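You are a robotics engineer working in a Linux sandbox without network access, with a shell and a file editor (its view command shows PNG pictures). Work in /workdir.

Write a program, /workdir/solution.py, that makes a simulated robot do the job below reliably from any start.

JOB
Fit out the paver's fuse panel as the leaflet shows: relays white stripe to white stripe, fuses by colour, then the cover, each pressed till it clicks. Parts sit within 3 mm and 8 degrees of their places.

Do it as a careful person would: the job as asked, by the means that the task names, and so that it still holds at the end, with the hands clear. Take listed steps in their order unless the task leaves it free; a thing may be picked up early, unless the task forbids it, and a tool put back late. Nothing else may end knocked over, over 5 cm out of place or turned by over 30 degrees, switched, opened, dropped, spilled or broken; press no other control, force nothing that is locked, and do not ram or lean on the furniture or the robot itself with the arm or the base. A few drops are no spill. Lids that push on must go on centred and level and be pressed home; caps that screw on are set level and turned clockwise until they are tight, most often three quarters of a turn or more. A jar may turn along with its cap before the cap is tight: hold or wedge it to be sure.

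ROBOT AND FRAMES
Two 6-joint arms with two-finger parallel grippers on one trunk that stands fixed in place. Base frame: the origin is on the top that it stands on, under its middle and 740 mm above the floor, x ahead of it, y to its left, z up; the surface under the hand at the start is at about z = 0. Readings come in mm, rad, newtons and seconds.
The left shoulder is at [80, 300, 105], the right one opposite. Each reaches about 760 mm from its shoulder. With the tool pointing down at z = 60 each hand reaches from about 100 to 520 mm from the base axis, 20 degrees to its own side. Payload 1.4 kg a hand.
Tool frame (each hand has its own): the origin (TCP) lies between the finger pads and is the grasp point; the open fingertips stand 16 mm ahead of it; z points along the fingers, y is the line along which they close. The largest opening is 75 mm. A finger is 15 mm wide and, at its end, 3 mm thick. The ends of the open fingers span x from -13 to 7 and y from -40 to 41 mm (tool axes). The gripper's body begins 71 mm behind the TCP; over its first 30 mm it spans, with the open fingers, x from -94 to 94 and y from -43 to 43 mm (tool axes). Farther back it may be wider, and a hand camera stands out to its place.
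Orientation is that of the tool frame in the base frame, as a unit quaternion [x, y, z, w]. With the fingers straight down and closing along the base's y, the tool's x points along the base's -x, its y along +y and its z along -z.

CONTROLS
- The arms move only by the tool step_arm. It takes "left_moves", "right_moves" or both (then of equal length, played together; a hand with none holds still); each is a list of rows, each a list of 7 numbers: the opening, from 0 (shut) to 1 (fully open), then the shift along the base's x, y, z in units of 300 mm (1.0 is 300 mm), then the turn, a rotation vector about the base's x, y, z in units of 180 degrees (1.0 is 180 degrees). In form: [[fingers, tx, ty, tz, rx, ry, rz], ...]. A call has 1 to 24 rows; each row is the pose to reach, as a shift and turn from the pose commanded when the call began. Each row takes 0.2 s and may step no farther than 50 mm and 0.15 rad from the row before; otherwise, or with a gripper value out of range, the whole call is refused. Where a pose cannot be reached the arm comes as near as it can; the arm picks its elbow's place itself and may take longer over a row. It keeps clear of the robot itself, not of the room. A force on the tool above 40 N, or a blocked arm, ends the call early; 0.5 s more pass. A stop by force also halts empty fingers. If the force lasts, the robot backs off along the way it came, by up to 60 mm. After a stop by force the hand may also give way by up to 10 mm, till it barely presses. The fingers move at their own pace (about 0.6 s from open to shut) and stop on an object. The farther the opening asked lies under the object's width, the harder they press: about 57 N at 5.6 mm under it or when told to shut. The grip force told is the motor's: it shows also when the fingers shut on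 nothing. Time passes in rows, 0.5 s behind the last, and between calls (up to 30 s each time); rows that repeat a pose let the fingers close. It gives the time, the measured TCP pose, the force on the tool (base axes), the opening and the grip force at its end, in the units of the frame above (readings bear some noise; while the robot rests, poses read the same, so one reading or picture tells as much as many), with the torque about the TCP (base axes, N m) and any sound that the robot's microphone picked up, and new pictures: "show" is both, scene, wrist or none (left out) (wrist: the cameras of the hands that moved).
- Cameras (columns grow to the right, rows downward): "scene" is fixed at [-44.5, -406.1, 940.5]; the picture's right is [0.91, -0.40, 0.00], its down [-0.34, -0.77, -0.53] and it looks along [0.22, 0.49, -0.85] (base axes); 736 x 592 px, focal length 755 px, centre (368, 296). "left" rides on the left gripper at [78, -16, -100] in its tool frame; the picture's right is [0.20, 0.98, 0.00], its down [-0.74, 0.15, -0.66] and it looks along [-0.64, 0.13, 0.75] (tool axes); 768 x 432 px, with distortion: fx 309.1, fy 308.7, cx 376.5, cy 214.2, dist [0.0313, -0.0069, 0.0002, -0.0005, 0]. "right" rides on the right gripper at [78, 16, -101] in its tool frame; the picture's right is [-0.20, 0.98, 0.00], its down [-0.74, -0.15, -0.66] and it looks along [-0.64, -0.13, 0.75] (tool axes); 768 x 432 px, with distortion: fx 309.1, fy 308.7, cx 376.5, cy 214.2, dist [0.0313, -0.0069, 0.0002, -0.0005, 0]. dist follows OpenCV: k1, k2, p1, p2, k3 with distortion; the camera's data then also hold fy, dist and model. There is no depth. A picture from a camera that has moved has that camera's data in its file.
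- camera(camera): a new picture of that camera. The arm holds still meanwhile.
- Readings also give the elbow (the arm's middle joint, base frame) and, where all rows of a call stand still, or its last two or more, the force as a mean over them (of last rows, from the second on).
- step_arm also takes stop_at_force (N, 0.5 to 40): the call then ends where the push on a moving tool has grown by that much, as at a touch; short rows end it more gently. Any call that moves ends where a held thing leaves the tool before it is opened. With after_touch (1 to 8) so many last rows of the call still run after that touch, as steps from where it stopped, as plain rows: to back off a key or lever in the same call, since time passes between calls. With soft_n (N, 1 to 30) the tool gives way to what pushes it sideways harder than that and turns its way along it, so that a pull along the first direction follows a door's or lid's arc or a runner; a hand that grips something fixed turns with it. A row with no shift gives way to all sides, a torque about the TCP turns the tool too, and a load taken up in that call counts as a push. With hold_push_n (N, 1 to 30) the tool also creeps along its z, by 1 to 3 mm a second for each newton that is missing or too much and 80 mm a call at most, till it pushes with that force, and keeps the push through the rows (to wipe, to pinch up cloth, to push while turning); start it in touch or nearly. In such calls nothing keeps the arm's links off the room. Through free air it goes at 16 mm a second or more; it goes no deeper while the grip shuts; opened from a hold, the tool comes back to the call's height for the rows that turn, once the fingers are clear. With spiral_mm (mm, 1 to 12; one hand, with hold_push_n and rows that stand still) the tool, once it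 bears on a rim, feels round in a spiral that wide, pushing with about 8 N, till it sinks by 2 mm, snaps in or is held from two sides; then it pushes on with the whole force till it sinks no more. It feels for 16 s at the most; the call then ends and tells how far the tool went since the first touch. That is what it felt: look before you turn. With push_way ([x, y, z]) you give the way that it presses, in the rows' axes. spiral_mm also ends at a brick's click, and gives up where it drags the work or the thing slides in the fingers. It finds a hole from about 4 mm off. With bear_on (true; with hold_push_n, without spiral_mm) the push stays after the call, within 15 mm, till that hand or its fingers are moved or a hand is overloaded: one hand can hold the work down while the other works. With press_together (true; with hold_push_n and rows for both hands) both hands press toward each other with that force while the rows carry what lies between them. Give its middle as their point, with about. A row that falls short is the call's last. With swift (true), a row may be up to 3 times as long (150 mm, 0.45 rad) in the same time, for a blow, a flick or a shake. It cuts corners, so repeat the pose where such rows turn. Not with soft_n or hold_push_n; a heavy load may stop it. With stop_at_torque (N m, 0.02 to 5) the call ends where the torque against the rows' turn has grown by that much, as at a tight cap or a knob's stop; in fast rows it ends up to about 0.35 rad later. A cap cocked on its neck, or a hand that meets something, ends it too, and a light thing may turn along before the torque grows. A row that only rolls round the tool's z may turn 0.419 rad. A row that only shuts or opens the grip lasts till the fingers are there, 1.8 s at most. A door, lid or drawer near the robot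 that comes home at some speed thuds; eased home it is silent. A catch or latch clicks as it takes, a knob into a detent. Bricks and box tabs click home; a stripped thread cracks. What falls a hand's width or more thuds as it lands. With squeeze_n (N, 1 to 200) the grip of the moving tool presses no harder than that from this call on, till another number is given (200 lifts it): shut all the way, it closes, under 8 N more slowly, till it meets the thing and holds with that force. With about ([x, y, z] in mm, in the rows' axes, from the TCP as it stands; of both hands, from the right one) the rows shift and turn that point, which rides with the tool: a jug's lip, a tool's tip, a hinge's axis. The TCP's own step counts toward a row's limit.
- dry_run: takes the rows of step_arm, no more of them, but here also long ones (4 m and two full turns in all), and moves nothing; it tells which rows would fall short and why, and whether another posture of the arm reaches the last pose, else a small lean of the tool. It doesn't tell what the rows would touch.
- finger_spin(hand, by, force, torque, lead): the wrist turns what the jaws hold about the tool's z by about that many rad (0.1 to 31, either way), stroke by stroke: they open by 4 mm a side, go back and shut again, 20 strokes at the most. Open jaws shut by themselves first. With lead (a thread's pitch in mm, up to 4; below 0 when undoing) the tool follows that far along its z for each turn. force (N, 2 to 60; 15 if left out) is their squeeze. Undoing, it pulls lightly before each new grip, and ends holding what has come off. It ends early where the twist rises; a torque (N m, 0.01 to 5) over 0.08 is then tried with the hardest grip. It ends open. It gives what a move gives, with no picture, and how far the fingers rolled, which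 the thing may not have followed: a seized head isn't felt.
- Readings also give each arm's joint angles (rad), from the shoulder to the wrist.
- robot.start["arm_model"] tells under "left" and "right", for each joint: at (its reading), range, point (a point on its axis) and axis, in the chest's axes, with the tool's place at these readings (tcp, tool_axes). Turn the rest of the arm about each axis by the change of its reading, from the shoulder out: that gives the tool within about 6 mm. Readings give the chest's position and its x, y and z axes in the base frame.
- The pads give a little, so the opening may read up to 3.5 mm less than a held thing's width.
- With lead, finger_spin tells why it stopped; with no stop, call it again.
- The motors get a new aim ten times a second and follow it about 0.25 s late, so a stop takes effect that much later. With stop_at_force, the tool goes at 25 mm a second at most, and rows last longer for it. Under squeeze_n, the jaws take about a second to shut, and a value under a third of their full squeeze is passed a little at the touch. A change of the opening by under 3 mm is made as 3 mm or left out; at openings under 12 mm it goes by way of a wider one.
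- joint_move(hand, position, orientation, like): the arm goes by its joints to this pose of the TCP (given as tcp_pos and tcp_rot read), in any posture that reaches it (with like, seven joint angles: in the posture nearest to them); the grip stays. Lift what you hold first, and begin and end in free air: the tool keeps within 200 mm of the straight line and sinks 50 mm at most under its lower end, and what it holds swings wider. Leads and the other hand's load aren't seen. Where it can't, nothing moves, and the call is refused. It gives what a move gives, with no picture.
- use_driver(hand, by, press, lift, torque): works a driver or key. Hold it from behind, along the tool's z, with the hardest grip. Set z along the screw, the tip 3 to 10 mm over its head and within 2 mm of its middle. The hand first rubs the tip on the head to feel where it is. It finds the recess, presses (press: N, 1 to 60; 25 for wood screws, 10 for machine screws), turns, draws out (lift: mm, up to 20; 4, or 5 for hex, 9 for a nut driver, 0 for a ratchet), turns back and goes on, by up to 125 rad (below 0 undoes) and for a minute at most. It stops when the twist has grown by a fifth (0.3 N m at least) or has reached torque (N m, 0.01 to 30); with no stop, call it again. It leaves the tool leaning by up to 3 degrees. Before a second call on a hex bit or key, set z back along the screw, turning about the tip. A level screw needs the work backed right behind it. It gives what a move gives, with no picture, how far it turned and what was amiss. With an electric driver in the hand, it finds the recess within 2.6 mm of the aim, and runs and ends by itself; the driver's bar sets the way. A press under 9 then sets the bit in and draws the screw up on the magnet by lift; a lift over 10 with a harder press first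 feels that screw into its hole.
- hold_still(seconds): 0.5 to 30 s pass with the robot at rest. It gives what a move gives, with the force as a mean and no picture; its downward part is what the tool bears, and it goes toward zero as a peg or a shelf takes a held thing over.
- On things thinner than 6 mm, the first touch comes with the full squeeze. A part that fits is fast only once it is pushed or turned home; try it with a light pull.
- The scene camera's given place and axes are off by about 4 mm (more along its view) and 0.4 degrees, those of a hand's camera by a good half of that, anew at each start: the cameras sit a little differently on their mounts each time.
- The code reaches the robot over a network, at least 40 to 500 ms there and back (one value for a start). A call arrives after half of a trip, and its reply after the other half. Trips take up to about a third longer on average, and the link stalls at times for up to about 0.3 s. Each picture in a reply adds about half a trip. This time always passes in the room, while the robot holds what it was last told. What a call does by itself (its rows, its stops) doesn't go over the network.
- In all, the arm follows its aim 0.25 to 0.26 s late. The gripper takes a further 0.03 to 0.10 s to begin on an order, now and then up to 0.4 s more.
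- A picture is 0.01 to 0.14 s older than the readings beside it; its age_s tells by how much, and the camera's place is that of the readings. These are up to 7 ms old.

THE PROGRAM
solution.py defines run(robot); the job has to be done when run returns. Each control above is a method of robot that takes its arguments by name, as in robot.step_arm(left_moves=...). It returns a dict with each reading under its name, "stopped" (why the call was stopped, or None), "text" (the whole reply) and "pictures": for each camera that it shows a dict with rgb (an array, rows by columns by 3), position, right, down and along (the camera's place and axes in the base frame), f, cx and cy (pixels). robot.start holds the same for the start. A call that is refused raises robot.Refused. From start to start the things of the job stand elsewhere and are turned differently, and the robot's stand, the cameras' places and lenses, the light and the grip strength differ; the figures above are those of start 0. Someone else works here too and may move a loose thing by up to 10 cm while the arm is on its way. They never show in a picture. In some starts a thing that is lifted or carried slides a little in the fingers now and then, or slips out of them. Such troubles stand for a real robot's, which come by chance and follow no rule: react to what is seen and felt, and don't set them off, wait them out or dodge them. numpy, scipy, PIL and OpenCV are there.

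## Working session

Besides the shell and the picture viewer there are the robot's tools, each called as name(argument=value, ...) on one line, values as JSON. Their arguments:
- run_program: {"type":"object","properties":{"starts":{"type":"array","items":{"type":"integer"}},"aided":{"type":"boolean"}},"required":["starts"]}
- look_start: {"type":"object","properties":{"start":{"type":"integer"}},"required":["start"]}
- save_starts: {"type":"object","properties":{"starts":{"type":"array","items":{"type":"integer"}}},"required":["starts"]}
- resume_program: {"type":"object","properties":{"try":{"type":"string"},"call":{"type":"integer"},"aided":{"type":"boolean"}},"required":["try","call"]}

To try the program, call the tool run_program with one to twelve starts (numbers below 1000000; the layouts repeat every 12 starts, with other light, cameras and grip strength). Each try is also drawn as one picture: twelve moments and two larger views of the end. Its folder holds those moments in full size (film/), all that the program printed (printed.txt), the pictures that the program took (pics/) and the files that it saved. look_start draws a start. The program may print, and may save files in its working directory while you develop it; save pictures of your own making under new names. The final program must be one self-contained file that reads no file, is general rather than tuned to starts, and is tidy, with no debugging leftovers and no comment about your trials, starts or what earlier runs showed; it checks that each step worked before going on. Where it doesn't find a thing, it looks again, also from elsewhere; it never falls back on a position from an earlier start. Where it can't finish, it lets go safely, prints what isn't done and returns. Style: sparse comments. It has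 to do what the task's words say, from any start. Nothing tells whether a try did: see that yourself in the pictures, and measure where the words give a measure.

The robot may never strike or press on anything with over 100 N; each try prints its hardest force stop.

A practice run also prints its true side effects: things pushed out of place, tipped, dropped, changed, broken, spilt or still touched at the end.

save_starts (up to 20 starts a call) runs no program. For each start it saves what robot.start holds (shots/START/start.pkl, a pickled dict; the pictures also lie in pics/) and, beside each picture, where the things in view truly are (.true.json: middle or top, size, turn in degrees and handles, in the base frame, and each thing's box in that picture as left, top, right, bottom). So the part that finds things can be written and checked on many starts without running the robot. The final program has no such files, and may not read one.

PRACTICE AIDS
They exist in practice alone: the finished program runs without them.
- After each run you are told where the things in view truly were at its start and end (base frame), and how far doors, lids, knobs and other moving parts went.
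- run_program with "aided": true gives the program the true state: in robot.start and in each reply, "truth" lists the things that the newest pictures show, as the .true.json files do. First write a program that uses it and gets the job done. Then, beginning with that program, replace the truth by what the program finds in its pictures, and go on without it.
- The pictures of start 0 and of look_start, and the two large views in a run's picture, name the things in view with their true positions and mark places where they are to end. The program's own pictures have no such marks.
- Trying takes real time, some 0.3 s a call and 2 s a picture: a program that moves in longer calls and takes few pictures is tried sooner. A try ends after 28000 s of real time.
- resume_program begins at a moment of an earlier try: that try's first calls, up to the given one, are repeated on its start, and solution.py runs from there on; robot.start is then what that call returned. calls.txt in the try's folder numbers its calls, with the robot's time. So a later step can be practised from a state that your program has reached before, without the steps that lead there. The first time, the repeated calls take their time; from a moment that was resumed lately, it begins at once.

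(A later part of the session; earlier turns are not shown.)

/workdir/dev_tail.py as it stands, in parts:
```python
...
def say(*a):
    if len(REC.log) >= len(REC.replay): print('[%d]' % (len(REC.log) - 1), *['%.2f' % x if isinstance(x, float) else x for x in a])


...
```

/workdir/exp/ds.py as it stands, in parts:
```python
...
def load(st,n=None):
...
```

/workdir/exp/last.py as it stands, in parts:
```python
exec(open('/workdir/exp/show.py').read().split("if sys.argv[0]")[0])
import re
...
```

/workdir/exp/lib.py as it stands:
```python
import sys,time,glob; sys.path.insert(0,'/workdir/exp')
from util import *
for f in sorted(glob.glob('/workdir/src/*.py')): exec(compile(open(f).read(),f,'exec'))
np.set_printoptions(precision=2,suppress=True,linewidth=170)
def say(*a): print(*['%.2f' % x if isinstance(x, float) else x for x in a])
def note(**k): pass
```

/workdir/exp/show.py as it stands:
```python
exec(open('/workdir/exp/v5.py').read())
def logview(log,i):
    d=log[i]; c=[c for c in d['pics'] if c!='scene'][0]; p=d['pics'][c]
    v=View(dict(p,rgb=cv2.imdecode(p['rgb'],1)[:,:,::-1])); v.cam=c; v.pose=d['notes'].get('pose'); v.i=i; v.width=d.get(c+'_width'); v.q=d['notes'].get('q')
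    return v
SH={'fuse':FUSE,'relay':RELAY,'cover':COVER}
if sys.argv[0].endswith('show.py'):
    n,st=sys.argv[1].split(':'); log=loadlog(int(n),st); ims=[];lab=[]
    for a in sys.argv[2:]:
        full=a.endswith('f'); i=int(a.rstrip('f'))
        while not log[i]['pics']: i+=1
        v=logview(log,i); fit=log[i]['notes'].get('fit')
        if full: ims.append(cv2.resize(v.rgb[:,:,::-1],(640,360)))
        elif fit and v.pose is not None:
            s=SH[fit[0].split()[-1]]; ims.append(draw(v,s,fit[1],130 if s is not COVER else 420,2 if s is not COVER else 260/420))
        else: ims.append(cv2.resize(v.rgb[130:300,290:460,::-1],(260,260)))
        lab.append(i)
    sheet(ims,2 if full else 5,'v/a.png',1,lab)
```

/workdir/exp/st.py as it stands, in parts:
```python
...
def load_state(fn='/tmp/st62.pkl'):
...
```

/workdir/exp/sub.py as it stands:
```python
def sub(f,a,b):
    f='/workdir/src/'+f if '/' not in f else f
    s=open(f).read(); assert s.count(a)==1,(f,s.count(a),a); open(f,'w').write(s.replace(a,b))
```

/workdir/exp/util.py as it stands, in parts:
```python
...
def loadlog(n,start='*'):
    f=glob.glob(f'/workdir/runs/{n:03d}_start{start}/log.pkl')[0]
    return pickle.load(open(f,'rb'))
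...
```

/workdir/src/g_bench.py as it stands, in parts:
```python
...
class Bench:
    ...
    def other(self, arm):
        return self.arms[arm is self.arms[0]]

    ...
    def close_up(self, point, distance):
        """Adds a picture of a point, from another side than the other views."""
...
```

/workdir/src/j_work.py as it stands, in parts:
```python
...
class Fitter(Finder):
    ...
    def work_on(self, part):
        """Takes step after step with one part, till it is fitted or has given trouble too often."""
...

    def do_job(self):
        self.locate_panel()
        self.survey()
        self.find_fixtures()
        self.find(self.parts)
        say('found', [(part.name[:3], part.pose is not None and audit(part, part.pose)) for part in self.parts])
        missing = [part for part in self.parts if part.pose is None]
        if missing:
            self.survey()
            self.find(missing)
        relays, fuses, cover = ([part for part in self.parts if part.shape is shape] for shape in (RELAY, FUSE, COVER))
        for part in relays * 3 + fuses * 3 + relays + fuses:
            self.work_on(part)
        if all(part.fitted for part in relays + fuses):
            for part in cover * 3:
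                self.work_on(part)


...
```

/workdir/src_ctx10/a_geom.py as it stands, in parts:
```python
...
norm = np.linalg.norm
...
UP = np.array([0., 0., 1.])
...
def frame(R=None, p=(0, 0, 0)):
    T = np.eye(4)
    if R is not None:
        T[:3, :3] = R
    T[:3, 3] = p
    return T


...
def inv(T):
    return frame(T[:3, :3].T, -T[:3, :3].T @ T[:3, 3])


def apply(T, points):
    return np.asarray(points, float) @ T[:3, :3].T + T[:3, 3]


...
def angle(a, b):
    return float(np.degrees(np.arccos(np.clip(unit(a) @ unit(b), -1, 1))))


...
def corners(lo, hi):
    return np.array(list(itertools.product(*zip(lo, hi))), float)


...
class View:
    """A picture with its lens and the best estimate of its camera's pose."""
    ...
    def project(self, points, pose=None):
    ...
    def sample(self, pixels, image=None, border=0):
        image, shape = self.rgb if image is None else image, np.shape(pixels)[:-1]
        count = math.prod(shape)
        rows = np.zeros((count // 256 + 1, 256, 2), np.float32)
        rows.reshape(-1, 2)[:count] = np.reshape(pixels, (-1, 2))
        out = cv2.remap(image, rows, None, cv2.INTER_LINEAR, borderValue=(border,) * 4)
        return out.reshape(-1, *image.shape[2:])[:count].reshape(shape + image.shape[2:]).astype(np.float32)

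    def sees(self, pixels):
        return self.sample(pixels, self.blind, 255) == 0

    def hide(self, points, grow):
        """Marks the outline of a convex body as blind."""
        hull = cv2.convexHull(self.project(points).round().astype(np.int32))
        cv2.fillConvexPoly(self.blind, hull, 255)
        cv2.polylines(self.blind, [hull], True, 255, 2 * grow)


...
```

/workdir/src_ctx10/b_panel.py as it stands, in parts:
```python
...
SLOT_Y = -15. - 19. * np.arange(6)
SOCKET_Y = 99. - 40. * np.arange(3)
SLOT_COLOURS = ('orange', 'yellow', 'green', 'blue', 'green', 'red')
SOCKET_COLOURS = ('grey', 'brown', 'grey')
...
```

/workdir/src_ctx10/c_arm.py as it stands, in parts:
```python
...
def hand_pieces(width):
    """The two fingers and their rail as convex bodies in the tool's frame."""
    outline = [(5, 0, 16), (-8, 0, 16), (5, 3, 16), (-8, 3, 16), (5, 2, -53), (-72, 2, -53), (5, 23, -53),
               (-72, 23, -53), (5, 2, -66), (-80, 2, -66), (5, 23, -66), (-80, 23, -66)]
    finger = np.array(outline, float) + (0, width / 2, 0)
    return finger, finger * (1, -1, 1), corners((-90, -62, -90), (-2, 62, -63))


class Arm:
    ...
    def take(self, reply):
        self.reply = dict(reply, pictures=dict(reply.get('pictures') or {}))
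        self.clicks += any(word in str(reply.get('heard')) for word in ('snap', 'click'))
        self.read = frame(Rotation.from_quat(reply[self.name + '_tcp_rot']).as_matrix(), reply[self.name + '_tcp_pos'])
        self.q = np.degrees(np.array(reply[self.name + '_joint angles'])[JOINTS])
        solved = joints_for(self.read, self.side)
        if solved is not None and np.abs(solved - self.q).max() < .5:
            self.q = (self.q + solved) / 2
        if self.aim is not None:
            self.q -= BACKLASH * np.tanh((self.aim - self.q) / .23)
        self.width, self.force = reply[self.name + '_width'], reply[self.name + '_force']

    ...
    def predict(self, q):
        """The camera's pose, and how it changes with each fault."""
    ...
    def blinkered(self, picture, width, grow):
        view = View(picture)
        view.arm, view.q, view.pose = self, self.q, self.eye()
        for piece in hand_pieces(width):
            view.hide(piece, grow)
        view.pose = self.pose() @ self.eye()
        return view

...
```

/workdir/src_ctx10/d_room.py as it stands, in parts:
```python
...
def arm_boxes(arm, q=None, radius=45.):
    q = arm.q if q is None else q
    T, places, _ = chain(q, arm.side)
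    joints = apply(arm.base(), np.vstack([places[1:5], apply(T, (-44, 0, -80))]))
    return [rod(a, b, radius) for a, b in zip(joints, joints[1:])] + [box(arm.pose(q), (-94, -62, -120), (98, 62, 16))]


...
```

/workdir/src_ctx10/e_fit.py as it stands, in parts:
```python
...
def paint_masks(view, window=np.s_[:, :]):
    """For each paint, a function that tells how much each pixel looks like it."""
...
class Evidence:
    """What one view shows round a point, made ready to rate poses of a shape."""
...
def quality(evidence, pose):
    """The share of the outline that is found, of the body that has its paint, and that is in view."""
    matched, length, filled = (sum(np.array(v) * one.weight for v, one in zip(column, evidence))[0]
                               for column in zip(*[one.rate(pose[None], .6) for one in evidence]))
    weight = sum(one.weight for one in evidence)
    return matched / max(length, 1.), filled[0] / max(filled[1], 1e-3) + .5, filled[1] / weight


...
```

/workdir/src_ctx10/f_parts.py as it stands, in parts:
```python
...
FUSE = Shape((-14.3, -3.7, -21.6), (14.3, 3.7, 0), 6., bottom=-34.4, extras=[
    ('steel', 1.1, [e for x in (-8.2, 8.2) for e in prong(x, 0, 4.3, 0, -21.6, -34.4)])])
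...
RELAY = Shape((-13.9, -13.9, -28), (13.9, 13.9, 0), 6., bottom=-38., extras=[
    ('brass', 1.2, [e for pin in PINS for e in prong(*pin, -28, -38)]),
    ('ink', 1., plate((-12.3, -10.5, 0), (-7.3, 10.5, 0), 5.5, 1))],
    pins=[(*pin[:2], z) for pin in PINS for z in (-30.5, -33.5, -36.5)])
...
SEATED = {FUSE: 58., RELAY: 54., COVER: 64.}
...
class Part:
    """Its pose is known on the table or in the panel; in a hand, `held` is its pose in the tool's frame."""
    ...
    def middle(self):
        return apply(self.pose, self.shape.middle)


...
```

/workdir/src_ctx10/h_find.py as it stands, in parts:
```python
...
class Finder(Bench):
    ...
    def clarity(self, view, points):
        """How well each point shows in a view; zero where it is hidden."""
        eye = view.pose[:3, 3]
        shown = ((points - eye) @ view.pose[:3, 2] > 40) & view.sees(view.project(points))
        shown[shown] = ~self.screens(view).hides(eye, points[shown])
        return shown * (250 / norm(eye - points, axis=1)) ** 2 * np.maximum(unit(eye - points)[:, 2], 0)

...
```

```bash
cd /workdir && cat > exp/lo.py <<'EOF'
exec(open('/workdir/exp/show.py').read().split("if sys.argv[0]")[0])
import re
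rows=[]
for f in sorted(glob.glob('/workdir/runs/02[0-4]_start*/log.pkl'))[int(sys.argv[1])::2]:
    log=pickle.load(open(f,'rb')); txt=open(f.replace('log.pkl','say.txt')).read()
    parts=[Part(RELAY,*p) for p in zip(SOCKET_COLOURS,SOCKET_Y)]+[Part(FUSE,*p) for p in zip(SLOT_COLOURS,SLOT_Y)]
    # when each was seated: by the hand's y at the click
    when={}
    for m in re.finditer(r'\[(\d+)\] (inserted|pressed) True',txt):
        i=int(m.group(1)); j=i
        while 'hand' not in log[j]['notes']: j-=1
        P=log[j]['notes']['fit'][1]; nm=log[j]['notes']['fit'][0]
        if nm=='cover': when['cover']=i; continue
        k=int(np.argmin([abs(p.seats[0][1,3]-P[1,3]) for p in parts])); when[k]=i
    for i,d in enumerate(log):
        if not d['pics'] or d['notes'].get('pose') is None or i>when.get('cover',1e9) or i<60: continue
        if 'hand' in d['notes'] and (d['notes'].get('fit',('',))[0]=='cover' or abs(d['notes']['hand'][0,3])<50): continue
        v=logview(log,i)
        if v.width is None: continue
        hand=frame(Rotation.from_quat(log[0][v.cam+'_tcp_rot']).as_matrix(),log[0][v.cam+'_tcp_pos'])
        pose=v.pose; v.pose=inv(hand)@View(dict(log[0]['pics'][v.cam],rgb=v.rgb)).read
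        for piece in hand_pieces(v.width): v.hide(piece,2)
        if 'hand' in d['notes']: v.hide(corners((-30,-20,-10),(30,20,60)),2)
        v.pose=pose; masks=None
        for k,p in enumerate(parts):
            top=apply(p.seats[0],p.shape.inside*(1,1,0)); eye=v.pose[:3,3]
            if not (((top-eye)@v.pose[:3,2]>40)&v.sees(v.project(top))).all(): continue
            dist=norm(eye-top.mean(0)); el=angle(eye-top.mean(0),UP)
            if dist>330 or el>60: continue
            masks=masks or paint_masks(v)
            share=v.sample(v.project(top),masks[p.colour]().astype(np.float32)).mean()
            o,fl,sh=quality([Evidence(v,p.shape,p.colour,apply(p.seats[0],p.shape.middle),5)],p.seats[0])
            rows.append((f[14:26],i,k,i>when.get(k,1e9),dist,el,share,o,fl))
pickle.dump(rows,open('/tmp/lo%s.pkl'%sys.argv[1],'wb'))
EOF
export OMP_NUM_THREADS=1 OPENBLAS_NUM_THREADS=1; (python exp/lo.py 0 & python exp/lo.py 1; wait); python - <<'EOF'
import pickle,numpy as np
np.set_printoptions(precision=2,suppress=True,linewidth=170)
R=pickle.load(open('/tmp/lo0.pkl','rb'))+pickle.load(open('/tmp/lo1.pkl','rb'))
for k in range(9):
    for s in (True,False):
        A=np.array([r[6:] for r in R if r[2]==k and r[3]==s])
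        if len(A): print(k,s,len(A),*[np.percentile(A[:,j],(0,2,10,50,90,98,100)) for j in range(3)])
EOF
```

```text
0 True 130 [0.97 1.   1.   1.   1.   1.   1.  ] [0.   0.16 0.28 0.49 0.61 0.69 0.78] [0.67 0.69 0.79 0.96 1.   1.   1.  ]
0 False 151 [0.29 0.31 0.36 0.62 0.81 0.93 0.96] [-0.25 -0.11 -0.08  0.08  0.21  0.27  0.31] [0.23 0.3  0.34 0.51 0.75 0.86 0.9 ]
1 True 106 [0.43 0.5  0.53 0.68 0.78 0.81 0.96] [0.08 0.26 0.37 0.5  0.66 0.78 0.86] [0.71 0.75 0.8  0.86 0.96 0.98 0.99]
1 False 256 [0.   0.   0.   0.   0.04 0.12 0.19] [-0.12 -0.09 -0.04  0.08  0.2   0.27  0.34] [0.   0.   0.   0.02 0.07 0.11 0.2 ]
2 True 51 [0.99 0.99 1.   1.   1.   1.   1.  ] [0.2  0.22 0.34 0.45 0.61 0.67 0.68] [0.75 0.78 0.82 0.89 0.99 1.   1.  ]
2 False 350 [0.19 0.26 0.35 0.64 0.83 0.92 0.98] [-0.13 -0.09 -0.04  0.03  0.14  0.24  0.3 ] [0.11 0.22 0.32 0.52 0.78 0.91 0.97]
3 True 47 [0.16 0.25 0.48 0.67 0.71 0.76 0.77] [0.23 0.27 0.31 0.48 0.65 0.71 0.76] [0.51 0.58 0.75 0.84 0.9  0.93 0.93]
3 False 327 [0.   0.   0.   0.   0.   0.12 0.34] [-0.11 -0.07 -0.03  0.05  0.14  0.21  0.23] [0.   0.   0.   0.   0.01 0.07 0.13]
4 True 33 [0.54 0.75 0.92 1.   1.   1.   1.  ] [0.25 0.25 0.31 0.41 0.56 0.62 0.64] [0.43 0.51 0.57 0.96 1.   1.   1.  ]
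4 False 311 [0.   0.   0.   0.   0.06 0.21 0.36] [-0.13 -0.08 -0.02  0.04  0.14  0.19  0.3 ] [0.   0.   0.   0.   0.07 0.16 0.24]
5 True 24 [0.59 0.62 0.67 0.78 0.89 0.99 1.  ] [0.26 0.27 0.3  0.41 0.54 0.58 0.59] [0.71 0.72 0.74 0.88 0.94 0.99 1.  ]
5 False 284 [0.   0.   0.   0.   0.14 0.35 0.36] [-0.13 -0.1  -0.04  0.04  0.17  0.25  0.3 ] [0.   0.   0.   0.   0.13 0.17 0.36]
6 True 17 [0.55 0.56 0.59 0.71 0.76 0.8  0.82] [0.25 0.28 0.34 0.41 0.68 0.71 0.72] [0.65 0.65 0.67 0.79 0.93 0.95 0.95]
6 False 256 [0.   0.   0.   0.   0.06 0.21 0.35] [-0.14 -0.07 -0.02  0.04  0.16  0.22  0.29] [0.   0.   0.   0.   0.07 0.14 0.25]
7 True 2 [0.73 0.73 0.73 0.74 0.75 0.75 0.75] [0.47 0.47 0.48 0.5  0.52 0.53 0.53] [1. 1. 1. 1. 1. 1. 1.]
7 False 227 [0.   0.   0.   0.   0.15 0.36 0.36] [-0.13 -0.08 -0.04  0.06  0.16  0.24  0.33] [0.   0.   0.   0.   0.13 0.19 0.33]
8 False 192 [0.   0.   0.   0.   0.14 0.26 0.35] [-0.19 -0.13 -0.07  0.04  0.13  0.25  0.35] [0.   0.   0.   0.   0.09 0.14 0.2 ]
```

```bash
cd /workdir && grep -hE "== .* drag|dragged" runs/023_*/say.txt runs/024_*/say.txt | grep -B1 dragged | grep -v '^--'; sed -n '/^\[7[0-9][0-9]\]/,/^\[99[0-9]\]/p' runs/024_start98/say.txt | grep -vE "way round|  try|  fit|sight|reset" | cut -c1-170 | head -90
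```

```text
[92] == blue fuse drag left 1.26 [-304. -217.   23.] tilt 42 t=192
[110]   dragged [13.35 44.33  0.11 -0.04  0.   -0.01] [0.7, -8.3, 2.4]
[92] == blue fuse drag left 1.20 [-303. -217.   23.] tilt 41 t=215
[114]   dragged [12.9  44.23 -0.03 -0.04  0.   -0.01] [-0.2, -9.7, 1.3]
[94] == blue fuse drag left 1.73 [-302. -223.   23.] tilt 44 t=203
[112]   dragged [13.68 45.24 -0.37 -0.03 -0.   -0.01] [1.2, -8.9, 1.1]
[92] == blue fuse drag left 1.32 [-303. -218.   23.] tilt 41 t=224
[110]   dragged [12.8  45.37  0.42 -0.03  0.   -0.01] [-0.9, -8.5, 1.3]
[94] == blue fuse drag left 1.13 [-306. -219.   23.] tilt 43 t=211
[114]   dragged [13.15 43.46  0.49 -0.04  0.01 -0.01] [-0.7, -9.1, 0.9]
[92] == blue fuse drag left 1.15 [-305. -219.   23.] tilt 44 t=191
[114]   dragged [13.83 45.22 -0.49 -0.03  0.   -0.01] [0.0, -8.6, 0.7]
[225] == brown relay drag left 0.01 [-200.   48.   44.] tilt 1 t=398
[237]   dragged [42.31  0.95 -0.95  0.    0.06  0.01] [55.  0.  0.] [-6.9, 0.7, 3.3]
[579] == yellow fuse drag right 0.03 [-266.  -62.   24.] tilt 0 t=886
[596]   dragged [55.04  0.24 -2.65  0.    0.    0.  ] [55.  0.  0.] [-3.1, -8.0, -1.2]
[450] == orange fuse drag right 0.01 [-254.  -83.   24.] tilt 0 t=645
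[468]   dragged [38.98 40.18 -2.33  0.01 -0.   -0.  ] [38.89 38.89  0.  ] [-3.3, -10.1, -0.6]
[621] == green fuse drag left 0.02 [-259.  -64.   24.] tilt 0 t=908
[641]   dragged [46.97  8.99 -0.71 -0.02  0.02 -0.  ] [53.13 14.24  0.  ] [-3.0, -4.0, 8.4]
[526] == green fuse drag right 0.76 [-193. -195.   25.] tilt 18 t=869
[538]   dragged [-3.83 49.83 -1.24 -0.02  0.02  0.01] [ 0. 55.  0.] [-2.6, -5.4, 2.2]
[692] == red fuse drag right 0.14 [-191. -313.   25.] tilt 12 t=1126
[706]   dragged [ 40.76 -20.58  -0.42   0.04   0.03   0.01] [ 47.63 -27.5    0.  ] [-6.1, 3.3, 2.0]
[470] == green fuse drag left 0.01 [-161.  -64.   24.] tilt 0 t=884
[479]   dragged [-52.02  -1.69  -1.11  -0.01  -0.01  -0.01] [-55.   0.   0.] [3.6, -4.6, 5.6]
[635] == red fuse drag right 0.01 [-196. -336.   24.] tilt 0 t=485
[653]   dragged [42.2  -1.12 -1.54  0.01  0.06 -0.  ] [55.  0.  0.] [-7.5, -1.5, 2.1]
[770] == blue fuse drag left 2.80 [-311. -218.   24.] tilt 44 t=1513
[796]   dragged [11.35 43.72  4.9  -0.07  0.01 -0.02] [14.24 53.13  0.  ] [0.6, -9.2, -0.8]
[898] == blue fuse drag right 3.24 [-305. -219.   25.] tilt 43 t=1814
[924]   dragged [-27.17  42.27   1.99  -0.05  -0.    -0.01] [-27.5   47.63   0.  ] [0.6, -8.0, 6.9]
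[952] == blue fuse drag left 2.85 [-312. -221.   25.] tilt 30 t=2018
[964]   dragged [12.11 47.16 -1.42 -0.02  0.02 -0.01] [14.24 53.13  0.  ] [1.6, -9.4, 0.8]
[462] == blue fuse drag left 0.02 [-221. -217.   24.] tilt 1 t=750
[474]   dragged [26.58 41.89 -6.22 -0.03  0.01 -0.  ] [27.5  47.63  0.  ] [-5.5, 4.0, -0.8]
[703] track green fuse 0.61 lean 19 [-6.   0.5  8.4] 0.71 
[704]   down 30.40 [ 0.64 -0.12  0.44 -0.11 -0.12 -0.02]
[705]   down 17.40 [-0.32  0.45  2.04 -0.05 -0.08 -0.1 ]
[706] track green fuse 0.30 lean 18 [-5.9  0.2  8.4] 0.61 
[708]   down 14.90 [-0.14 -0.04 -0.91 -0.04 -0.02  0.13]
[710]   push 4 [-1.13 -0.71  9.92 -0.02  0.04 -0.27] None
[711]   push 8 [-0.49  0.94  7.69  0.23  0.28 -0.11] None
[712]   push 11 [-0.9   1.62  4.11  0.37  0.5  -0.08] None
[713]   push 14 [-2.24  0.76  2.91  0.44  0.47 -0.31] None
[714]   push 17 [-3.8   2.5  -0.24  0.75  0.75 -0.36] None
[715]   push 20 [-4.26  3.53 -4.6   0.89  0.9  -0.25] snap
[716] inserted True 9.92 [-0.59  0.43  0.25  0.08  0.27 -0.05]
[718] == blue fuse drag left 1.64 [-308. -221.   22.] tilt 46 t=1359
[722] recheck blue fuse 2.89 [0.7  0.17 1.  ] 
[728] == blue fuse drag left 2.24 [-303. -217.   23.] tilt 45 t=1393
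[732] recheck blue fuse 0.93 [0.64 0.12 1.  ] 
[746] == blue fuse drag left 2.15 [-303. -217.   22.] tilt 41 t=1438
[758] recheck blue fuse 1.03 [0.67 0.08 1.  ] 
[770] == blue fuse drag left 2.80 [-311. -218.   24.] tilt 44 t=1513
[784] recheck blue fuse 4.32 [1.29 1.   0.01] 
[788]   down 20 [-0.24 -0.47  0.46 -0.1  -0.34  0.04]
[792]   down 6 [ 0.61 -0.05  0.75 -0.49  0.52  0.04]
[796]   dragged [11.35 43.72  4.9  -0.07  0.01 -0.02] [14.24 53.13  0.  ] [0.6, -9.2, -0.8]
[804] == blue fuse drag left 2.13 [-302. -217.   23.] tilt 44 t=1605
[808] recheck blue fuse 1.29 [0.65 0.11 1.  ] 
[812] == blue fuse drag left 2.17 [-303. -218.   21.] tilt 43 t=1637
[816] recheck blue fuse 1.74 [0.67 0.07 1.  ] 
[822] == blue fuse drag left 1.51 [-304. -217.   22.] tilt 46 t=1669
[826] recheck blue fuse 0.88 [0.7  0.11 1.  ] 
[898] views 22 uncovered 50 of 871
[898] == blue fuse drag left 3.50 [-304. -219.   25.] tilt 40 t=1865
blue fuse: there is no clear way
[898] == blue fuse drag left 3.82 [-302. -222.   23.] tilt 42 t=1865
blue fuse: there is no clear way
[898] == blue fuse drag left 4.16 [-307. -225.   23.] tilt 43 t=1865
blue fuse: there is no clear way
[898] == blue fuse drag left 3.61 [-310. -222.   25.] tilt 16 t=1865
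blue fuse: there is no clear way
[898] == blue fuse drag left 4.36 [-301. -221.   23.] tilt 43 t=1865
blue fuse: there is no clear way
[898] == blue fuse drag right 3.24 [-305. -219.   25.] tilt 43 t=1814
[910] recheck blue fuse 0.96 [1.15 1.   0.42] 
[916]   down 20 [-0.91 -1.48 -0.23 -0.26  0.43 -0.21]
[920]   down 6 [-0.08  0.54 -0.85 -0.02  0.03 -0.18]
[924]   dragged [-27.17  42.27   1.99  -0.05  -0.    -0.01] [-27.5   47.63   0.  ] [0.6, -8.0, 6.9]
[936] == blue fuse drag left 2.80 [-302. -219.   23.] tilt 41 t=1913
[946] recheck blue fuse 1.79 [0.69 0.09 1.  ] 
[952] == blue fuse drag left 2.85 [-312. -221.   25.] tilt 30 t=2018
[956] recheck blue fuse 2.00 [1.12 0.75 0.43] 
[958]   down 20 [-0.69  0.5   1.64  0.13  0.04 -0.2 ]
[960]   down 6 [-0.41  0.65  1.58  0.14  0.05 -0.19]
[964]   dragged [12.11 47.16 -1.42 -0.02  0.02 -0.01] [14.24 53.13  0.  ] [1.6, -9.4, 0.8]
[972] == blue fuse take right 3.09 [-290. -180.   17.] tilt 0 t=1989
[982] recheck blue fuse 1.94 [0.88 1.   1.  ] 
[986]   down 26 [ 0.61 -0.95 -0.25 -0.24 -0.12 -0.09]
[990]   down 13 [ 0.18  1.07  0.31  0.43 -0.04 -0.07]
```

```bash
cd /workdir && cat > /tmp/e2.py <<'EOF'
exec(open('/workdir/exp/sub.py').read())
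sub('src/j_work.py','''    def do_job(self):
''','''    def look_over(self):
        """Checks by eye that the parts which have clicked home are all there."""
        self.views = []
        for y in (-60, 60):
            with contextlib.suppress(Trouble):
                self.close_up(np.array([0, y, SEATED[FUSE]]), 160)
        for part in [part for part in self.parts if part.fitted]:
            top, signs = apply(part.pose, part.shape.inside * (1, 1, 0)), []
            for view in [view for view in self.views if self.clarity(view, top).all()]:
                paint = view.sample(view.project(top), paint_masks(view)[part.colour]().astype(np.float32)).mean()
                outline = quality([Evidence(view, part.shape, part.colour, part.middle())], part.pose)[0]
                signs.append(outline > .22 or paint > (.9 if part.colour == 'grey' else .38))
                say('  look over', part.name, float(outline), float(paint))
            if signs and not any(signs):
                print(f'{part.name}: it is not in its place')
                part.fitted, part.pose, part.near = False, None, None

    def do_job(self):
''')
sub('src/j_work.py','''        for part in relays * 3 + fuses * 3 + relays + fuses:
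            self.work_on(part)
''','''        for part in relays * 3 + fuses * 3:
            self.work_on(part)
        self.look_over()
        for part in relays + fuses:
            self.work_on(part)
''')
EOF
python /tmp/e2.py; cat exp/o3.py exp/o4.py build.py; python build.py final; python exp/lint.py
```

```text
TIME_LIMIT = 2800.
TIME_LIMIT = 700.
def _do_job(self):
    self.locate_panel()
    self.survey()
    self.find_fixtures()
    self.find(self.parts)
    say('found', [(part.name[:3], part.pose is not None and audit(part, part.pose)) for part in self.parts])
    for _ in range(2):
        self.work_on(self.parts[6])
Fitter.do_job = _do_job
import sys,glob
# usage: build.py final | dev [extra.py ...] [run:start:call]
mode=sys.argv[1]; extra=[a for a in sys.argv[2:] if a.endswith('.py')]; res=[a for a in sys.argv[2:] if ':' in a]
s=''.join(open(f).read() for f in sorted(glob.glob('/workdir/src/*.py')))+''.join('\n'+open(f).read() for f in extra)
if mode=='final':
    s=''.join(l for l in s.splitlines(True) if not l.strip().startswith(('say(','note(')))
else:
    s+=open('/workdir/dev_tail.py').read()
    if res:
        n,st,c=res[0].split(':'); s=s.replace('RESUME = None',"RESUME = ('/workdir/runs/%03d_start%s/log.pkl', %s)"%(int(n),st,c))
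open('/workdir/solution.py','w').write(s)
print(len(s.splitlines()),'lines')
2065 lines
unused local find_bar layer
unused local find_bar layer
2065 lines
```

```bash
cd /workdir && cat exp/st.py; ls /tmp/st*.pkl; cat > exp/lo2.py <<'EOF'
exec(open('/workdir/exp/st.py').read().split("if sys.argv[0]")[0])
for st in sys.argv[1:]:
    b=load_state('/tmp/st%s.pkl'%st)
    b=b[0] if isinstance(b,tuple) else b
    for p in b.parts[:9]: p.pose=p.seats[0]; p.fitted=True
    for a in b.arms: a.q=a.aim=a.home
    old=b.views[0]; out=[]
    def travel(arm,q,*a,**k):
        b.other(arm).q=b.other(arm).home; arm.q=arm.aim=q
    def look(arm):
        v=arm.blinkered(b.robot.start['pictures'][arm.name],0,2); v.screens=arm_boxes(b.other(arm)); v.pose=arm.predict(arm.q)[0]
        out.append((arm.name,v.pose[:3,3].round(),[int(b.clarity(v,apply(p.seats[0],p.shape.inside*(1,1,0))).all()) for p in b.parts[:9]]))
        return v
    b.travel,b.look=travel,look; say=lambda *a:None
    import io
    with contextlib.redirect_stdout(io.StringIO()): b.look_over()
    print(st,int(st)%12,*out,[int(p.fitted) for p in b.parts[:9]])
EOF
python exp/lo2.py 60 61 62 63 64 65 66 67 68 69 58 59
```

```text
exec(open('/workdir/exp/lib.py').read())
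def load_state(fn='/tmp/st62.pkl'):
    s=pickle.load(open(fn,'rb')); b=Fitter.__new__(Fitter); b.stand,b.fixtures,b.unseen=s['stand'],s['fixtures'],s['unseen']; b.views=[]; b.rng=np.random.default_rng(1)
    b.parts=[Part(RELAY,*p) for p in zip(SOCKET_COLOURS,SOCKET_Y)]+[Part(FUSE,*p) for p in zip(SLOT_COLOURS,SLOT_Y)]+[Part(COVER,'dark')]
    for p,q in zip(b.parts,s['poses']): p.pose=q
    b.arms=[]
    for d in s['arms']:
        a=Arm.__new__(Arm); a.__dict__.update(d); a.q=a.aim=a.home; b.arms.append(a)
    return b
/tmp/st14.pkl
/tmp/st26.pkl
/tmp/st38.pkl
/tmp/st50.pkl
/tmp/st58.pkl
/tmp/st59.pkl
/tmp/st60.pkl
/tmp/st61.pkl
/tmp/st62.pkl
/tmp/st63.pkl
/tmp/st64.pkl
/tmp/st65.pkl
/tmp/st66.pkl
/tmp/st67.pkl
/tmp/st68.pkl
/tmp/st69.pkl
/tmp/st74.pklTraceback (most recent call last):
  File "/workdir/exp/lo2.py", line 7, in <module>
    old=b.views[0]; out=[]
        ~~~~~~~^^^
IndexError: list index out of range
```

```bash
cd /workdir && sed -i 's/old=b.views\[0\]; out=\[\]/out=[]; import types; L=loadlog(24,96)[0]; b.robot=types.SimpleNamespace(start=dict(pictures={c:dict(p,rgb=cv2.imdecode(p["rgb"],1)) for c,p in L["pics"].items()}))/' exp/lo2.py && python exp/lo2.py 60 61 62 63 64 65 66 67 68 69 58 59
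```

```text
60 0 ('left', array([-67., -14., 210.]), [1, 1, 1, 1, 1, 1, 1, 1, 1]) ('left', array([-16., 156., 207.]), [1, 1, 1, 1, 1, 1, 1, 1, 1]) [1, 0, 0, 0, 0, 0, 0, 0, 0]
61 1 ('right', array([ -45., -130.,  198.]), [0, 0, 1, 1, 1, 1, 1, 1, 0]) ('right', array([-130.,   90.,  191.]), [1, 1, 1, 1, 1, 1, 1, 1, 1]) [0, 0, 0, 0, 0, 0, 0, 0, 0]
62 2 ('left', array([-57.,  -2., 209.]), [0, 1, 1, 1, 1, 1, 1, 1, 1]) ('left', array([-31., 160., 194.]), [0, 1, 1, 1, 1, 1, 1, 1, 0]) [1, 0, 0, 0, 0, 0, 0, 0, 0]
63 3 ('left', array([-76., -85., 210.]), [0, 0, 1, 1, 1, 1, 1, 0, 0]) ('left', array([ 13., 128., 235.]), [0, 1, 1, 1, 1, 1, 1, 1, 1]) [1, 0, 0, 0, 0, 0, 0, 0, 0]
64 4 ('left', array([-68., -15., 209.]), [1, 1, 1, 1, 1, 1, 1, 1, 1]) ('left', array([-18., 156., 206.]), [1, 1, 1, 1, 1, 1, 1, 1, 1]) [0, 0, 0, 0, 0, 0, 0, 0, 0]
65 5 ('right', array([  5.,  21., 197.]), [0, 0, 0, 0, 1, 1, 1, 1, 1]) ('right', array([ -1., 175., 190.]), [0, 1, 1, 1, 1, 1, 1, 1, 1]) [1, 0, 0, 0, 0, 0, 0, 0, 0]
66 6 ('left', array([-68., -14., 209.]), [1, 1, 1, 1, 1, 1, 1, 1, 1]) ('left', array([-16., 156., 207.]), [1, 1, 1, 1, 1, 1, 1, 1, 1]) [1, 0, 0, 0, 0, 0, 0, 0, 0]
67 7 ('right', array([-76., -82., 199.]), [0, 0, 1, 1, 1, 1, 1, 1, 1]) ('right', array([-105.,  145.,  192.]), [1, 1, 1, 1, 1, 1, 1, 1, 1]) [0, 0, 0, 0, 0, 0, 0, 0, 0]
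68 8 ('right', array([-84., -74., 194.]), [1, 1, 1, 1, 1, 1, 1, 0, 0]) ('right', array([-129.,  102.,  172.]), [0, 1, 1, 1, 1, 1, 1, 1, 1]) [0, 0, 0, 0, 0, 0, 0, 0, 0]
69 9 ('right', array([-78., -74., 199.]), [0, 0, 1, 1, 1, 1, 1, 1, 1]) ('right', array([-98., 153., 192.]), [1, 1, 1, 1, 1, 1, 1, 1, 1]) [0, 0, 0, 0, 0, 0, 0, 0, 0]
58 10 ('right', array([-85., -58., 194.]), [1, 1, 1, 1, 1, 1, 1, 0, 0]) ('right', array([-79., 121., 235.]), [1, 1, 1, 1, 0, 0, 0, 0, 0]) [0, 0, 0, 0, 0, 0, 0, 1, 1]
59 11 ('right', array([-79., -65., 199.]), [0, 0, 1, 1, 1, 1, 1, 1, 1]) ('right', array([ 26., 120., 237.]), [0, 1, 1, 1, 1, 1, 1, 1, 1]) [1, 0, 0, 0, 0, 0, 0, 0, 0]
```

```bash
cd /workdir && python - <<'EOF'
s=open('src/j_work.py').read()
a=s.index('    def look_over(self):'); b=s.index('    def do_job(self):')
s=s[:a]+'''    def seen_in_place(self, part, view):
        """Whether a picture shows a part in its seat; None where it does not show the seat."""
        top = apply(part.pose, part.shape.inside * (1, 1, 0))
        if not self.clarity(view, top).all():
            return None
        paint = view.sample(view.project(top), paint_masks(view)[part.colour]().astype(np.float32)).mean()
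        outline = quality([Evidence(view, part.shape, part.colour, part.middle())], part.pose)[0]
        say('  look over', part.name, float(outline), float(paint))
        return outline > .22 or paint > (.9 if part.colour == 'grey' else .38)

    def look_over(self):
        """Checks by eye that the parts which have clicked home are all there."""
        self.views = []
        for part in [part for part in self.parts if part.fitted]:
            signs = [self.seen_in_place(part, view) for view in self.views]
            for _ in range(3):
                if not any(signs):
                    with contextlib.suppress(Trouble):
                        self.close_up(part.pose[:3, 3], 170)
                        signs.append(self.seen_in_place(part, self.views[-1]))
            if not any(signs) and signs.count(False) > 1:
                print(f'{part.name}: it is not in its place')
                part.fitted, part.pose, part.near = False, None, None

'''+s[b:]
open('src/j_work.py','w').write(s)
EOF
cat > exp/lo2.py <<'EOF'
exec(open('/workdir/exp/st.py').read().split("if sys.argv[0]")[0])
import types
L=loadlog(24,96)[0]
for st in sys.argv[1:]:
    b=load_state('/tmp/st%s.pkl'%st)
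    for p in b.parts[:9]: p.pose=p.seats[0]; p.fitted=True
    for a in b.arms: a.q=a.aim=a.home
    out=[]; b.robot=types.SimpleNamespace(start=dict(pictures={c:dict(p,rgb=cv2.imdecode(p["rgb"],1)) for c,p in L["pics"].items()}))
    def travel(arm,q,*a,**k):
        b.other(arm).q=b.other(arm).home; arm.q=arm.aim=q
    def look(arm):
        v=arm.blinkered(b.robot.start['pictures'][arm.name],0,2); v.screens=arm_boxes(b.other(arm)); v.pose=arm.predict(arm.q)[0]
        out.append((arm.name,''.join(str(int(b.clarity(v,apply(p.seats[0],p.shape.inside*(1,1,0))).all())) for p in b.parts[:9])))
        return v
    b.travel,b.look=travel,look; say=lambda *a:None
    real=b.seen_in_place
    b.seen_in_place=lambda p,v: None if real(p,v) is None else True
    t=time.time(); b.look_over()
    print(st,int(st)%12,*out,[int(p.fitted) for p in b.parts[:9]],'%.1f'%(time.time()-t))
EOF
python exp/lo2.py 60 61 62 63 64 65 66 67 68 69 58 59; python build.py final; python exp/lint.py; python build.py dev exp/o3.py
```

```text
60 0 ('left', '100000000') ('left', '111111110') ('left', '111111111') [1, 1, 1, 1, 1, 1, 1, 1, 1] 0.6
61 1 ('left', '110000000') ('left', '111100000') ('left', '111111111') [1, 1, 1, 1, 1, 1, 1, 1, 1] 0.5
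62 2 ('left', '110000000') ('left', '111100000') ('left', '111111111') [1, 1, 1, 1, 1, 1, 1, 1, 1] 0.5
63 3 ('left', '100000000') ('left', '111100000') ('left', '111111100') ('left', '000011111') [1, 1, 1, 1, 1, 1, 1, 1, 1] 1.2
64 4 ('left', '100000000') ('left', '110000000') ('left', '011000000') ('left', '111111111') [1, 1, 1, 1, 1, 1, 1, 1, 1] 1.1
65 5 ('right', '111111111') [1, 1, 1, 1, 1, 1, 1, 1, 1] 0.2
66 6 ('left', '100000000') ('left', '111111100') ('left', '111111111') [1, 1, 1, 1, 1, 1, 1, 1, 1] 0.5
67 7 ('left', '110000000') ('left', '111111111') [1, 1, 1, 1, 1, 1, 1, 1, 1] 0.3
68 8 ('left', '110000000') ('left', '111111111') [1, 1, 1, 1, 1, 1, 1, 1, 1] 0.3
69 9 ('left', '110000000') ('left', '111100000') ('left', '000111111') [1, 1, 1, 1, 1, 1, 1, 1, 1] 1.1
58 10 ('left', '111000000') ('left', '111111000') ('left', '111111110') ('left', '111111111') [1, 1, 1, 1, 1, 1, 1, 1, 1] 0.8
59 11 ('left', '111000000') ('left', '111111000') ('left', '111111110') ('right', '001111111') [1, 1, 1, 1, 1, 1, 1, 1, 1] 0.9
2072 lines
unused local find_bar layer
unused local find_bar layer
2072 lines
2194 lines
```

run_program(starts=[120,121,122,123,125,127,128,129,130,131], aided=false)

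```text
start 120: the program ran to its end; ended at 1308 s after 787 calls; force stops 0; side effects: none; picture: runs/025_start120/film.png
truly, at the start (base frame, mm): orange fuse middle [333.0, -101.0, 4.0], turned 75.0 degrees; yellow fuse middle [88.0, 98.0, 4.0], turned 103.0 degrees; green fuse middle [171.0, 84.0, 4.0], turned 107.0 degrees; blue fuse middle [198.0, -138.0, 22.0], turned 61.0 degrees; green fuse middle [81.0, 10.0, 4.0], turned -13.0 degrees; red fuse middle [124.0, -186.0, 4.0], turned 117.0 degrees; grey relay middle [232.0, 326.0, 14.0], turned -12.0 degrees; brown relay middle [219.0, 159.0, 14.0], turned 79.0 degrees; grey relay middle [135.0, 174.0, 14.0], turned 84.0 degrees; fuse panel cover middle [240.0, 436.0, 18.0], turned 8.0 degrees; terminals box middle [665.0, -330.0, 30.0], turned -95.0 degrees; fuse panel leaflet middle [534.0, -21.0, 133.0], turned -96.0 degrees; contact cleaner can middle [665.0, 650.0, 99.0], turned -70.0 degrees
truly, at the end (base frame, mm): fuse panel cover middle [330.0, 150.0, 46.0], turned -90.0 degrees
The panel is fitted out.

calls 788 pics 111 cpu 78

start 121: the program ran to its end; ended at 1369 s after 879 calls; force stops 0; side effects: none; picture: runs/025_start121/film.png
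truly, at the start (base frame, mm): orange fuse middle [383.0, -180.0, 4.0], turned -166.0 degrees; yellow fuse middle [142.0, -49.0, 4.0], turned -50.0 degrees; green fuse middle [256.0, -83.0, 4.0], turned -177.0 degrees; blue fuse middle [314.0, -337.0, 4.0], turned -130.0 degrees; green fuse middle [147.0, -157.0, 4.0], turned 161.0 degrees; red fuse middle [176.0, -267.0, 4.0], turned 89.0 degrees; grey relay middle [183.0, 190.0, 14.0], turned -57.0 degrees; brown relay middle [77.0, 54.0, 14.0], turned 61.0 degrees; grey relay middle [187.0, 57.0, 14.0], turned -147.0 degrees; fuse panel cover middle [387.0, 391.0, 18.0], turned 58.0 degrees; terminals box middle [665.0, -430.0, 30.0], turned -95.0 degrees; fuse panel leaflet middle [578.0, 20.0, 133.0], turned -84.0 degrees; contact cleaner can middle [665.0, 550.0, 99.0], turned -70.0 degrees
truly, at the end (base frame, mm): fuse panel cover middle [330.0, 50.0, 46.0], turned -90.0 degrees
The panel is fitted out.

calls 880 pics 143 cpu 76

start 122: the program ran to its end; ended at 1538 s after 886 calls; force stops 0; side effects: none; picture: runs/025_start122/film.png
truly, at the start (base frame, mm): orange fuse middle [215.0, -106.0, 22.0], turned -90.0 degrees; yellow fuse middle [255.0, -65.0, 4.0], turned -101.0 degrees; green fuse middle [103.0, -62.0, 4.0], turned 96.0 degrees; blue fuse middle [27.0, -175.0, 4.0], turned 49.0 degrees; green fuse middle [303.0, -222.0, 4.0], turned 35.0 degrees; red fuse middle [143.0, -172.0, 4.0], turned -84.0 degrees; grey relay middle [176.0, 208.0, 14.0], turned -14.0 degrees; brown relay middle [141.0, -8.0, 14.0], turned -2.0 degrees; grey relay middle [237.0, 142.0, 14.0], turned -165.0 degrees; fuse panel cover middle [393.0, 310.0, 18.0],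 turned -28.0 degrees; fuse panel leaflet middle [535.0, -32.0, 133.0], turned -110.0 degrees; contact cleaner can middle [665.0, 550.0, 99.0], turned -70.0 degrees; terminals box middle [665.0, -430.0, 30.0], turned -95.0 degrees
truly, at the end (base frame, mm): fuse panel cover middle [330.0, 50.0, 46.0], turned -90.0 degrees
The panel is fitted out.

calls 887 pics 126 cpu 110

start 123: the program ran to its end; ended at 1393 s after 763 calls; force stops 0; side effects: none; picture: runs/025_start123/film.png
truly, at the start (base frame, mm): orange fuse middle [134.0, 233.0, 4.0], turned 19.0 degrees; yellow fuse middle [211.0, 270.0, 4.0], turned -102.0 degrees; green fuse middle [272.0, 122.0, 4.0], turned 47.0 degrees; blue fuse middle [87.0, 165.0, 4.0], turned -175.0 degrees; green fuse middle [216.0, 25.0, 4.0], turned -143.0 degrees; red fuse middle [296.0, -35.0, 4.0], turned -105.0 degrees; grey relay middle [346.0, 442.0, 14.0], turned 118.0 degrees; brown relay middle [294.0, 322.0, 14.0], turned 5.0 degrees; grey relay middle [416.0, 317.0, 14.0], turned 38.0 degrees; fuse panel cover middle [631.0, 313.0, 18.0], turned -46.0 degrees; terminals box middle [308.0, -421.0, 30.0], turned -140.0 degrees; fuse panel leaflet middle [571.0, -21.0, 133.0], turned -134.0 degrees
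truly, at the end (base frame, mm): fuse panel cover middle [410.0, 156.0, 46.0], turned -135.0 degrees; terminals box middle [308.0, -421.0, 30.0], turned -140.0 degrees
The panel is fitted out.

calls 764 pics 117 cpu 75

start 125: the program ran to its end; ended at 1391 s after 734 calls; force stops 0; side effects: none; picture: runs/025_start125/film.png
truly, at the start (base frame, mm): yellow fuse middle [324.0, -338.0, 4.0], turned -103.0 degrees; green fuse middle [387.0, -363.0, 4.0], turned 179.0 degrees; blue fuse middle [570.0, -290.0, 4.0], turned 74.0 degrees; green fuse middle [443.0, -458.0, 4.0], turned 29.0 degrees; red fuse middle [541.0, -355.0, 4.0], turned 41.0 degrees; grey relay middle [172.0, -49.0, 14.0], turned 13.0 degrees; brown relay middle [331.0, -226.0, 14.0], turned 128.0 degrees; grey relay middle [214.0, -178.0, 14.0], turned -76.0 degrees; fuse panel cover middle [293.0, 143.0, 18.0], turned -28.0 degrees; contact cleaner can middle [293.0, 435.0, 99.0], turned -25.0 degrees; fuse panel leaflet middle [605.0, -63.0, 133.0], turned -49.0 degrees
truly, at the end (base frame, mm): orange fuse middle [420.0, -166.0, 41.0], turned 135.0 degrees; grey relay middle [340.0, -86.0, 35.0], turned -45.0 degrees; brown relay middle [369.0, -114.0, 35.0], turned -45.0 degrees; grey relay middle [397.0, -142.0, 35.0], turned -45.0 degrees; fuse panel cover middle [410.0, -156.0, 46.0], turned -45.0 degrees
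The panel is fitted out.

calls 735 pics 110 cpu 53

start 127: the program ran to its end; ended at 1264 s after 802 calls; force stops 0; side effects: none; picture: runs/025_start127/film.png
truly, at the start (base frame, mm): orange fuse middle [336.0, -168.0, 4.0], turned -81.0 degrees; yellow fuse middle [261.0, -44.0, 8.0], turned 156.0 degrees; green fuse middle [97.0, 3.0, 4.0], turned 55.0 degrees; green fuse middle [138.0, -109.0, 4.0], turned -12.0 degrees; grey relay middle [151.0, 182.0, 14.0], turned -132.0 degrees; brown relay middle [133.0, 80.0, 14.0], turned 147.0 degrees; grey relay middle [214.0, 141.0, 14.0], turned 139.0 degrees; fuse panel cover middle [322.0, 383.0, 18.0], turned -50.0 degrees; fuse panel leaflet middle [551.0, 57.0, 133.0], turned -91.0 degrees; terminals box middle [665.0, -430.0, 30.0], turned -95.0 degrees; contact cleaner can middle [665.0, 550.0, 99.0], turned -70.0 degrees
truly, at the end (base frame, mm): fuse panel cover middle [330.0, 50.0, 46.0], turned -90.0 degrees
The panel is fitted out.

calls 803 pics 112 cpu 55

start 128: the program ran to its end; ended at 1228 s after 792 calls; force stops 0; side effects: none; picture: runs/025_start128/film.png
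truly, at the start (base frame, mm): orange fuse middle [145.0, -91.0, 4.0], turned 70.0 degrees; yellow fuse middle [149.0, 60.0, 4.0], turned -170.0 degrees; green fuse middle [261.0, -51.0, 9.0], turned 136.0 degrees; blue fuse middle [317.0, -184.0, 4.0], turned -155.0 degrees; green fuse middle [258.0, -115.0, 4.0], turned -172.0 degrees; red fuse middle [133.0, -171.0, 4.0], turned 46.0 degrees; grey relay middle [232.0, 192.0, 14.0], turned -99.0 degrees; brown relay middle [215.0, 104.0, 14.0], turned -92.0 degrees; grey relay middle [150.0, 207.0, 14.0], turned 37.0 degrees; fuse panel cover middle [241.0, 354.0, 18.0], turned 143.0 degrees; fuse panel leaflet middle [541.0, 17.0, 133.0], turned -93.0 degrees; terminals box middle [665.0, -430.0, 30.0], turned -95.0 degrees; contact cleaner can middle [665.0, 550.0, 99.0], turned -70.0 degrees
truly, at the end (base frame, mm): fuse panel cover middle [330.0, 50.0, 46.0], turned 90.0 degrees
The panel is fitted out.

calls 793 pics 116 cpu 61

start 129: the program ran to its end; ended at 1613 s after 833 calls; force stops 0; side effects: none; picture: runs/025_start129/film.png
truly, at the start (base frame, mm): orange fuse middle [258.0, -118.0, 10.0], turned 94.0 degrees; yellow fuse middle [130.0, -11.0, 4.0], turned -96.0 degrees; green fuse middle [68.0, -72.0, 4.0], turned -78.0 degrees; blue fuse middle [244.0, -361.0, 4.0], turned -54.0 degrees; green fuse middle [83.0, -107.0, 4.0], turned 48.0 degrees; red fuse middle [325.0, -270.0, 4.0], turned 43.0 degrees; grey relay middle [267.0, 222.0, 14.0], turned -76.0 degrees; brown relay middle [223.0, 53.0, 14.0], turned 148.0 degrees; grey relay middle [222.0, 156.0, 14.0], turned 133.0 degrees; fuse panel cover middle [455.0, 311.0, 18.0], turned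 87.0 degrees; fuse panel leaflet middle [526.0, -85.0, 133.0], turned -87.0 degrees; terminals box middle [665.0, -480.0, 30.0], turned -95.0 degrees; contact cleaner can middle [665.0, 500.0, 99.0], turned -70.0 degrees
truly, at the end (base frame, mm): orange fuse middle [227.0, 78.0, 14.0], turned 100.0 degrees; yellow fuse middle [329.0, -34.0, 41.0], turned -90.0 degrees; green fuse middle [329.0, -91.0, 41.0], turned -90.0 degrees; blue fuse middle [329.0, -72.0, 41.0], turned -90.0 degrees; green fuse middle [329.0, -53.0, 41.0], turned 90.0 degrees; red fuse middle [329.0, -110.0, 41.0], turned -90.0 degrees; grey relay middle [330.0, 19.0, 35.0], turned -90.0 degrees; brown relay middle [330.0, 59.0, 35.0], turned -90.0 degrees; grey relay middle [330.0, 99.0, 35.0], turned -90.0 degrees; fuse panel cover middle [455.0, 311.0, 18.0], turned 87.0 degrees
Not fitted: orange fuse, cover

calls 834 pics 134 cpu 131

start 130: the program ran to its end; ended at 1395 s after 724 calls; force stops 0; side effects: none; picture: runs/025_start130/film.png
truly, at the start (base frame, mm): orange fuse middle [114.0, -182.0, 4.0], turned 173.0 degrees; yellow fuse middle [254.0, -164.0, 4.0], turned -180.0 degrees; green fuse middle [158.0, -60.0, 4.0], turned -25.0 degrees; blue fuse middle [223.0, -404.0, 4.0], turned -156.0 degrees; green fuse middle [24.0, -154.0, 4.0], turned -149.0 degrees; red fuse middle [302.0, -275.0, 4.0], turned -166.0 degrees; grey relay middle [81.0, -45.0, 14.0], turned 126.0 degrees; brown relay middle [220.0, -38.0, 14.0], turned -125.0 degrees; grey relay middle [229.0, 28.0, 14.0], turned -33.0 degrees; fuse panel cover middle [399.0, 270.0, 18.0], turned 176.0 degrees; fuse panel leaflet middle [562.0, -131.0, 133.0], turned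 -96.0 degrees; contact cleaner can middle [665.0, 450.0, 99.0], turned -70.0 degrees; terminals box middle [665.0, -530.0, 30.0], turned -95.0 degrees
truly, at the end (base frame, mm): orange fuse middle [330.0, -65.0, 41.0], turned -90.0 degrees; yellow fuse middle [330.0, -84.0, 41.0], turned -90.0 degrees; green fuse middle [329.0, -141.0, 41.0], turned -90.0 degrees; blue fuse middle [329.0, -122.0, 40.0], turned -90.0 degrees; green fuse middle [329.0, -103.0, 40.0], turned -90.0 degrees; red fuse middle [330.0, -160.0, 41.0], turned -90.0 degrees; grey relay middle [330.0, -31.0, 35.0], turned -90.0 degrees; brown relay middle [330.0, 9.0, 35.0], turned -89.0 degrees; grey relay middle [330.0, 49.0, 35.0], turned -90.0 degrees; fuse panel cover middle [330.0, -50.0, 46.0], turned 90.0 degrees
The panel is fitted out.

calls 725 pics 104 cpu 50

start 131: the program ran to its end; ended at 1252 s after 838 calls; force stops 0; side effects: none; picture: runs/025_start131/film.png
truly, at the start (base frame, mm): orange fuse middle [291.0, -277.0, 4.0], turned 110.0 degrees; yellow fuse middle [102.0, -147.0, 4.0], turned 165.0 degrees; green fuse middle [215.0, -168.0, 22.0], turned -90.0 degrees; blue fuse middle [325.0, -387.0, 4.0], turned -156.0 degrees; green fuse middle [143.0, -248.0, 4.0], turned 26.0 degrees; red fuse middle [130.0, -372.0, 4.0], turned -137.0 degrees; grey relay middle [106.0, 80.0, 14.0], turned -121.0 degrees; brown relay middle [219.0, -22.0, 14.0], turned 114.0 degrees; grey relay middle [114.0, -55.0, 14.0], turned -52.0 degrees; fuse panel cover middle [259.0, 236.0, 18.0], turned 177.0 degrees; fuse panel leaflet middle [525.0, -165.0, 133.0], turned -100.0 degrees; contact cleaner can middle [665.0, 450.0, 99.0], turned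 -70.0 degrees; terminals box middle [665.0, -530.0, 30.0], turned -95.0 degrees
truly, at the end (base frame, mm): orange fuse middle [329.0, -65.0, 40.0], turned -90.0 degrees; yellow fuse middle [329.0, -84.0, 41.0], turned -90.0 degrees; green fuse middle [330.0, -141.0, 40.0], turned -90.0 degrees; blue fuse middle [330.0, -122.0, 41.0], turned -90.0 degrees; green fuse middle [329.0, -103.0, 41.0], turned -90.0 degrees; red fuse middle [330.0, -160.0, 41.0], turned -90.0 degrees; grey relay middle [330.0, -31.0, 35.0], turned -90.0 degrees; brown relay middle [330.0, 9.0, 35.0], turned -90.0 degrees; grey relay middle [330.0, 49.0, 35.0], turned -90.0 degrees; fuse panel cover middle [330.0, -50.0, 46.0], turned 90.0 degrees
The panel is fitted out.

calls 839 pics 118 cpu 75
```

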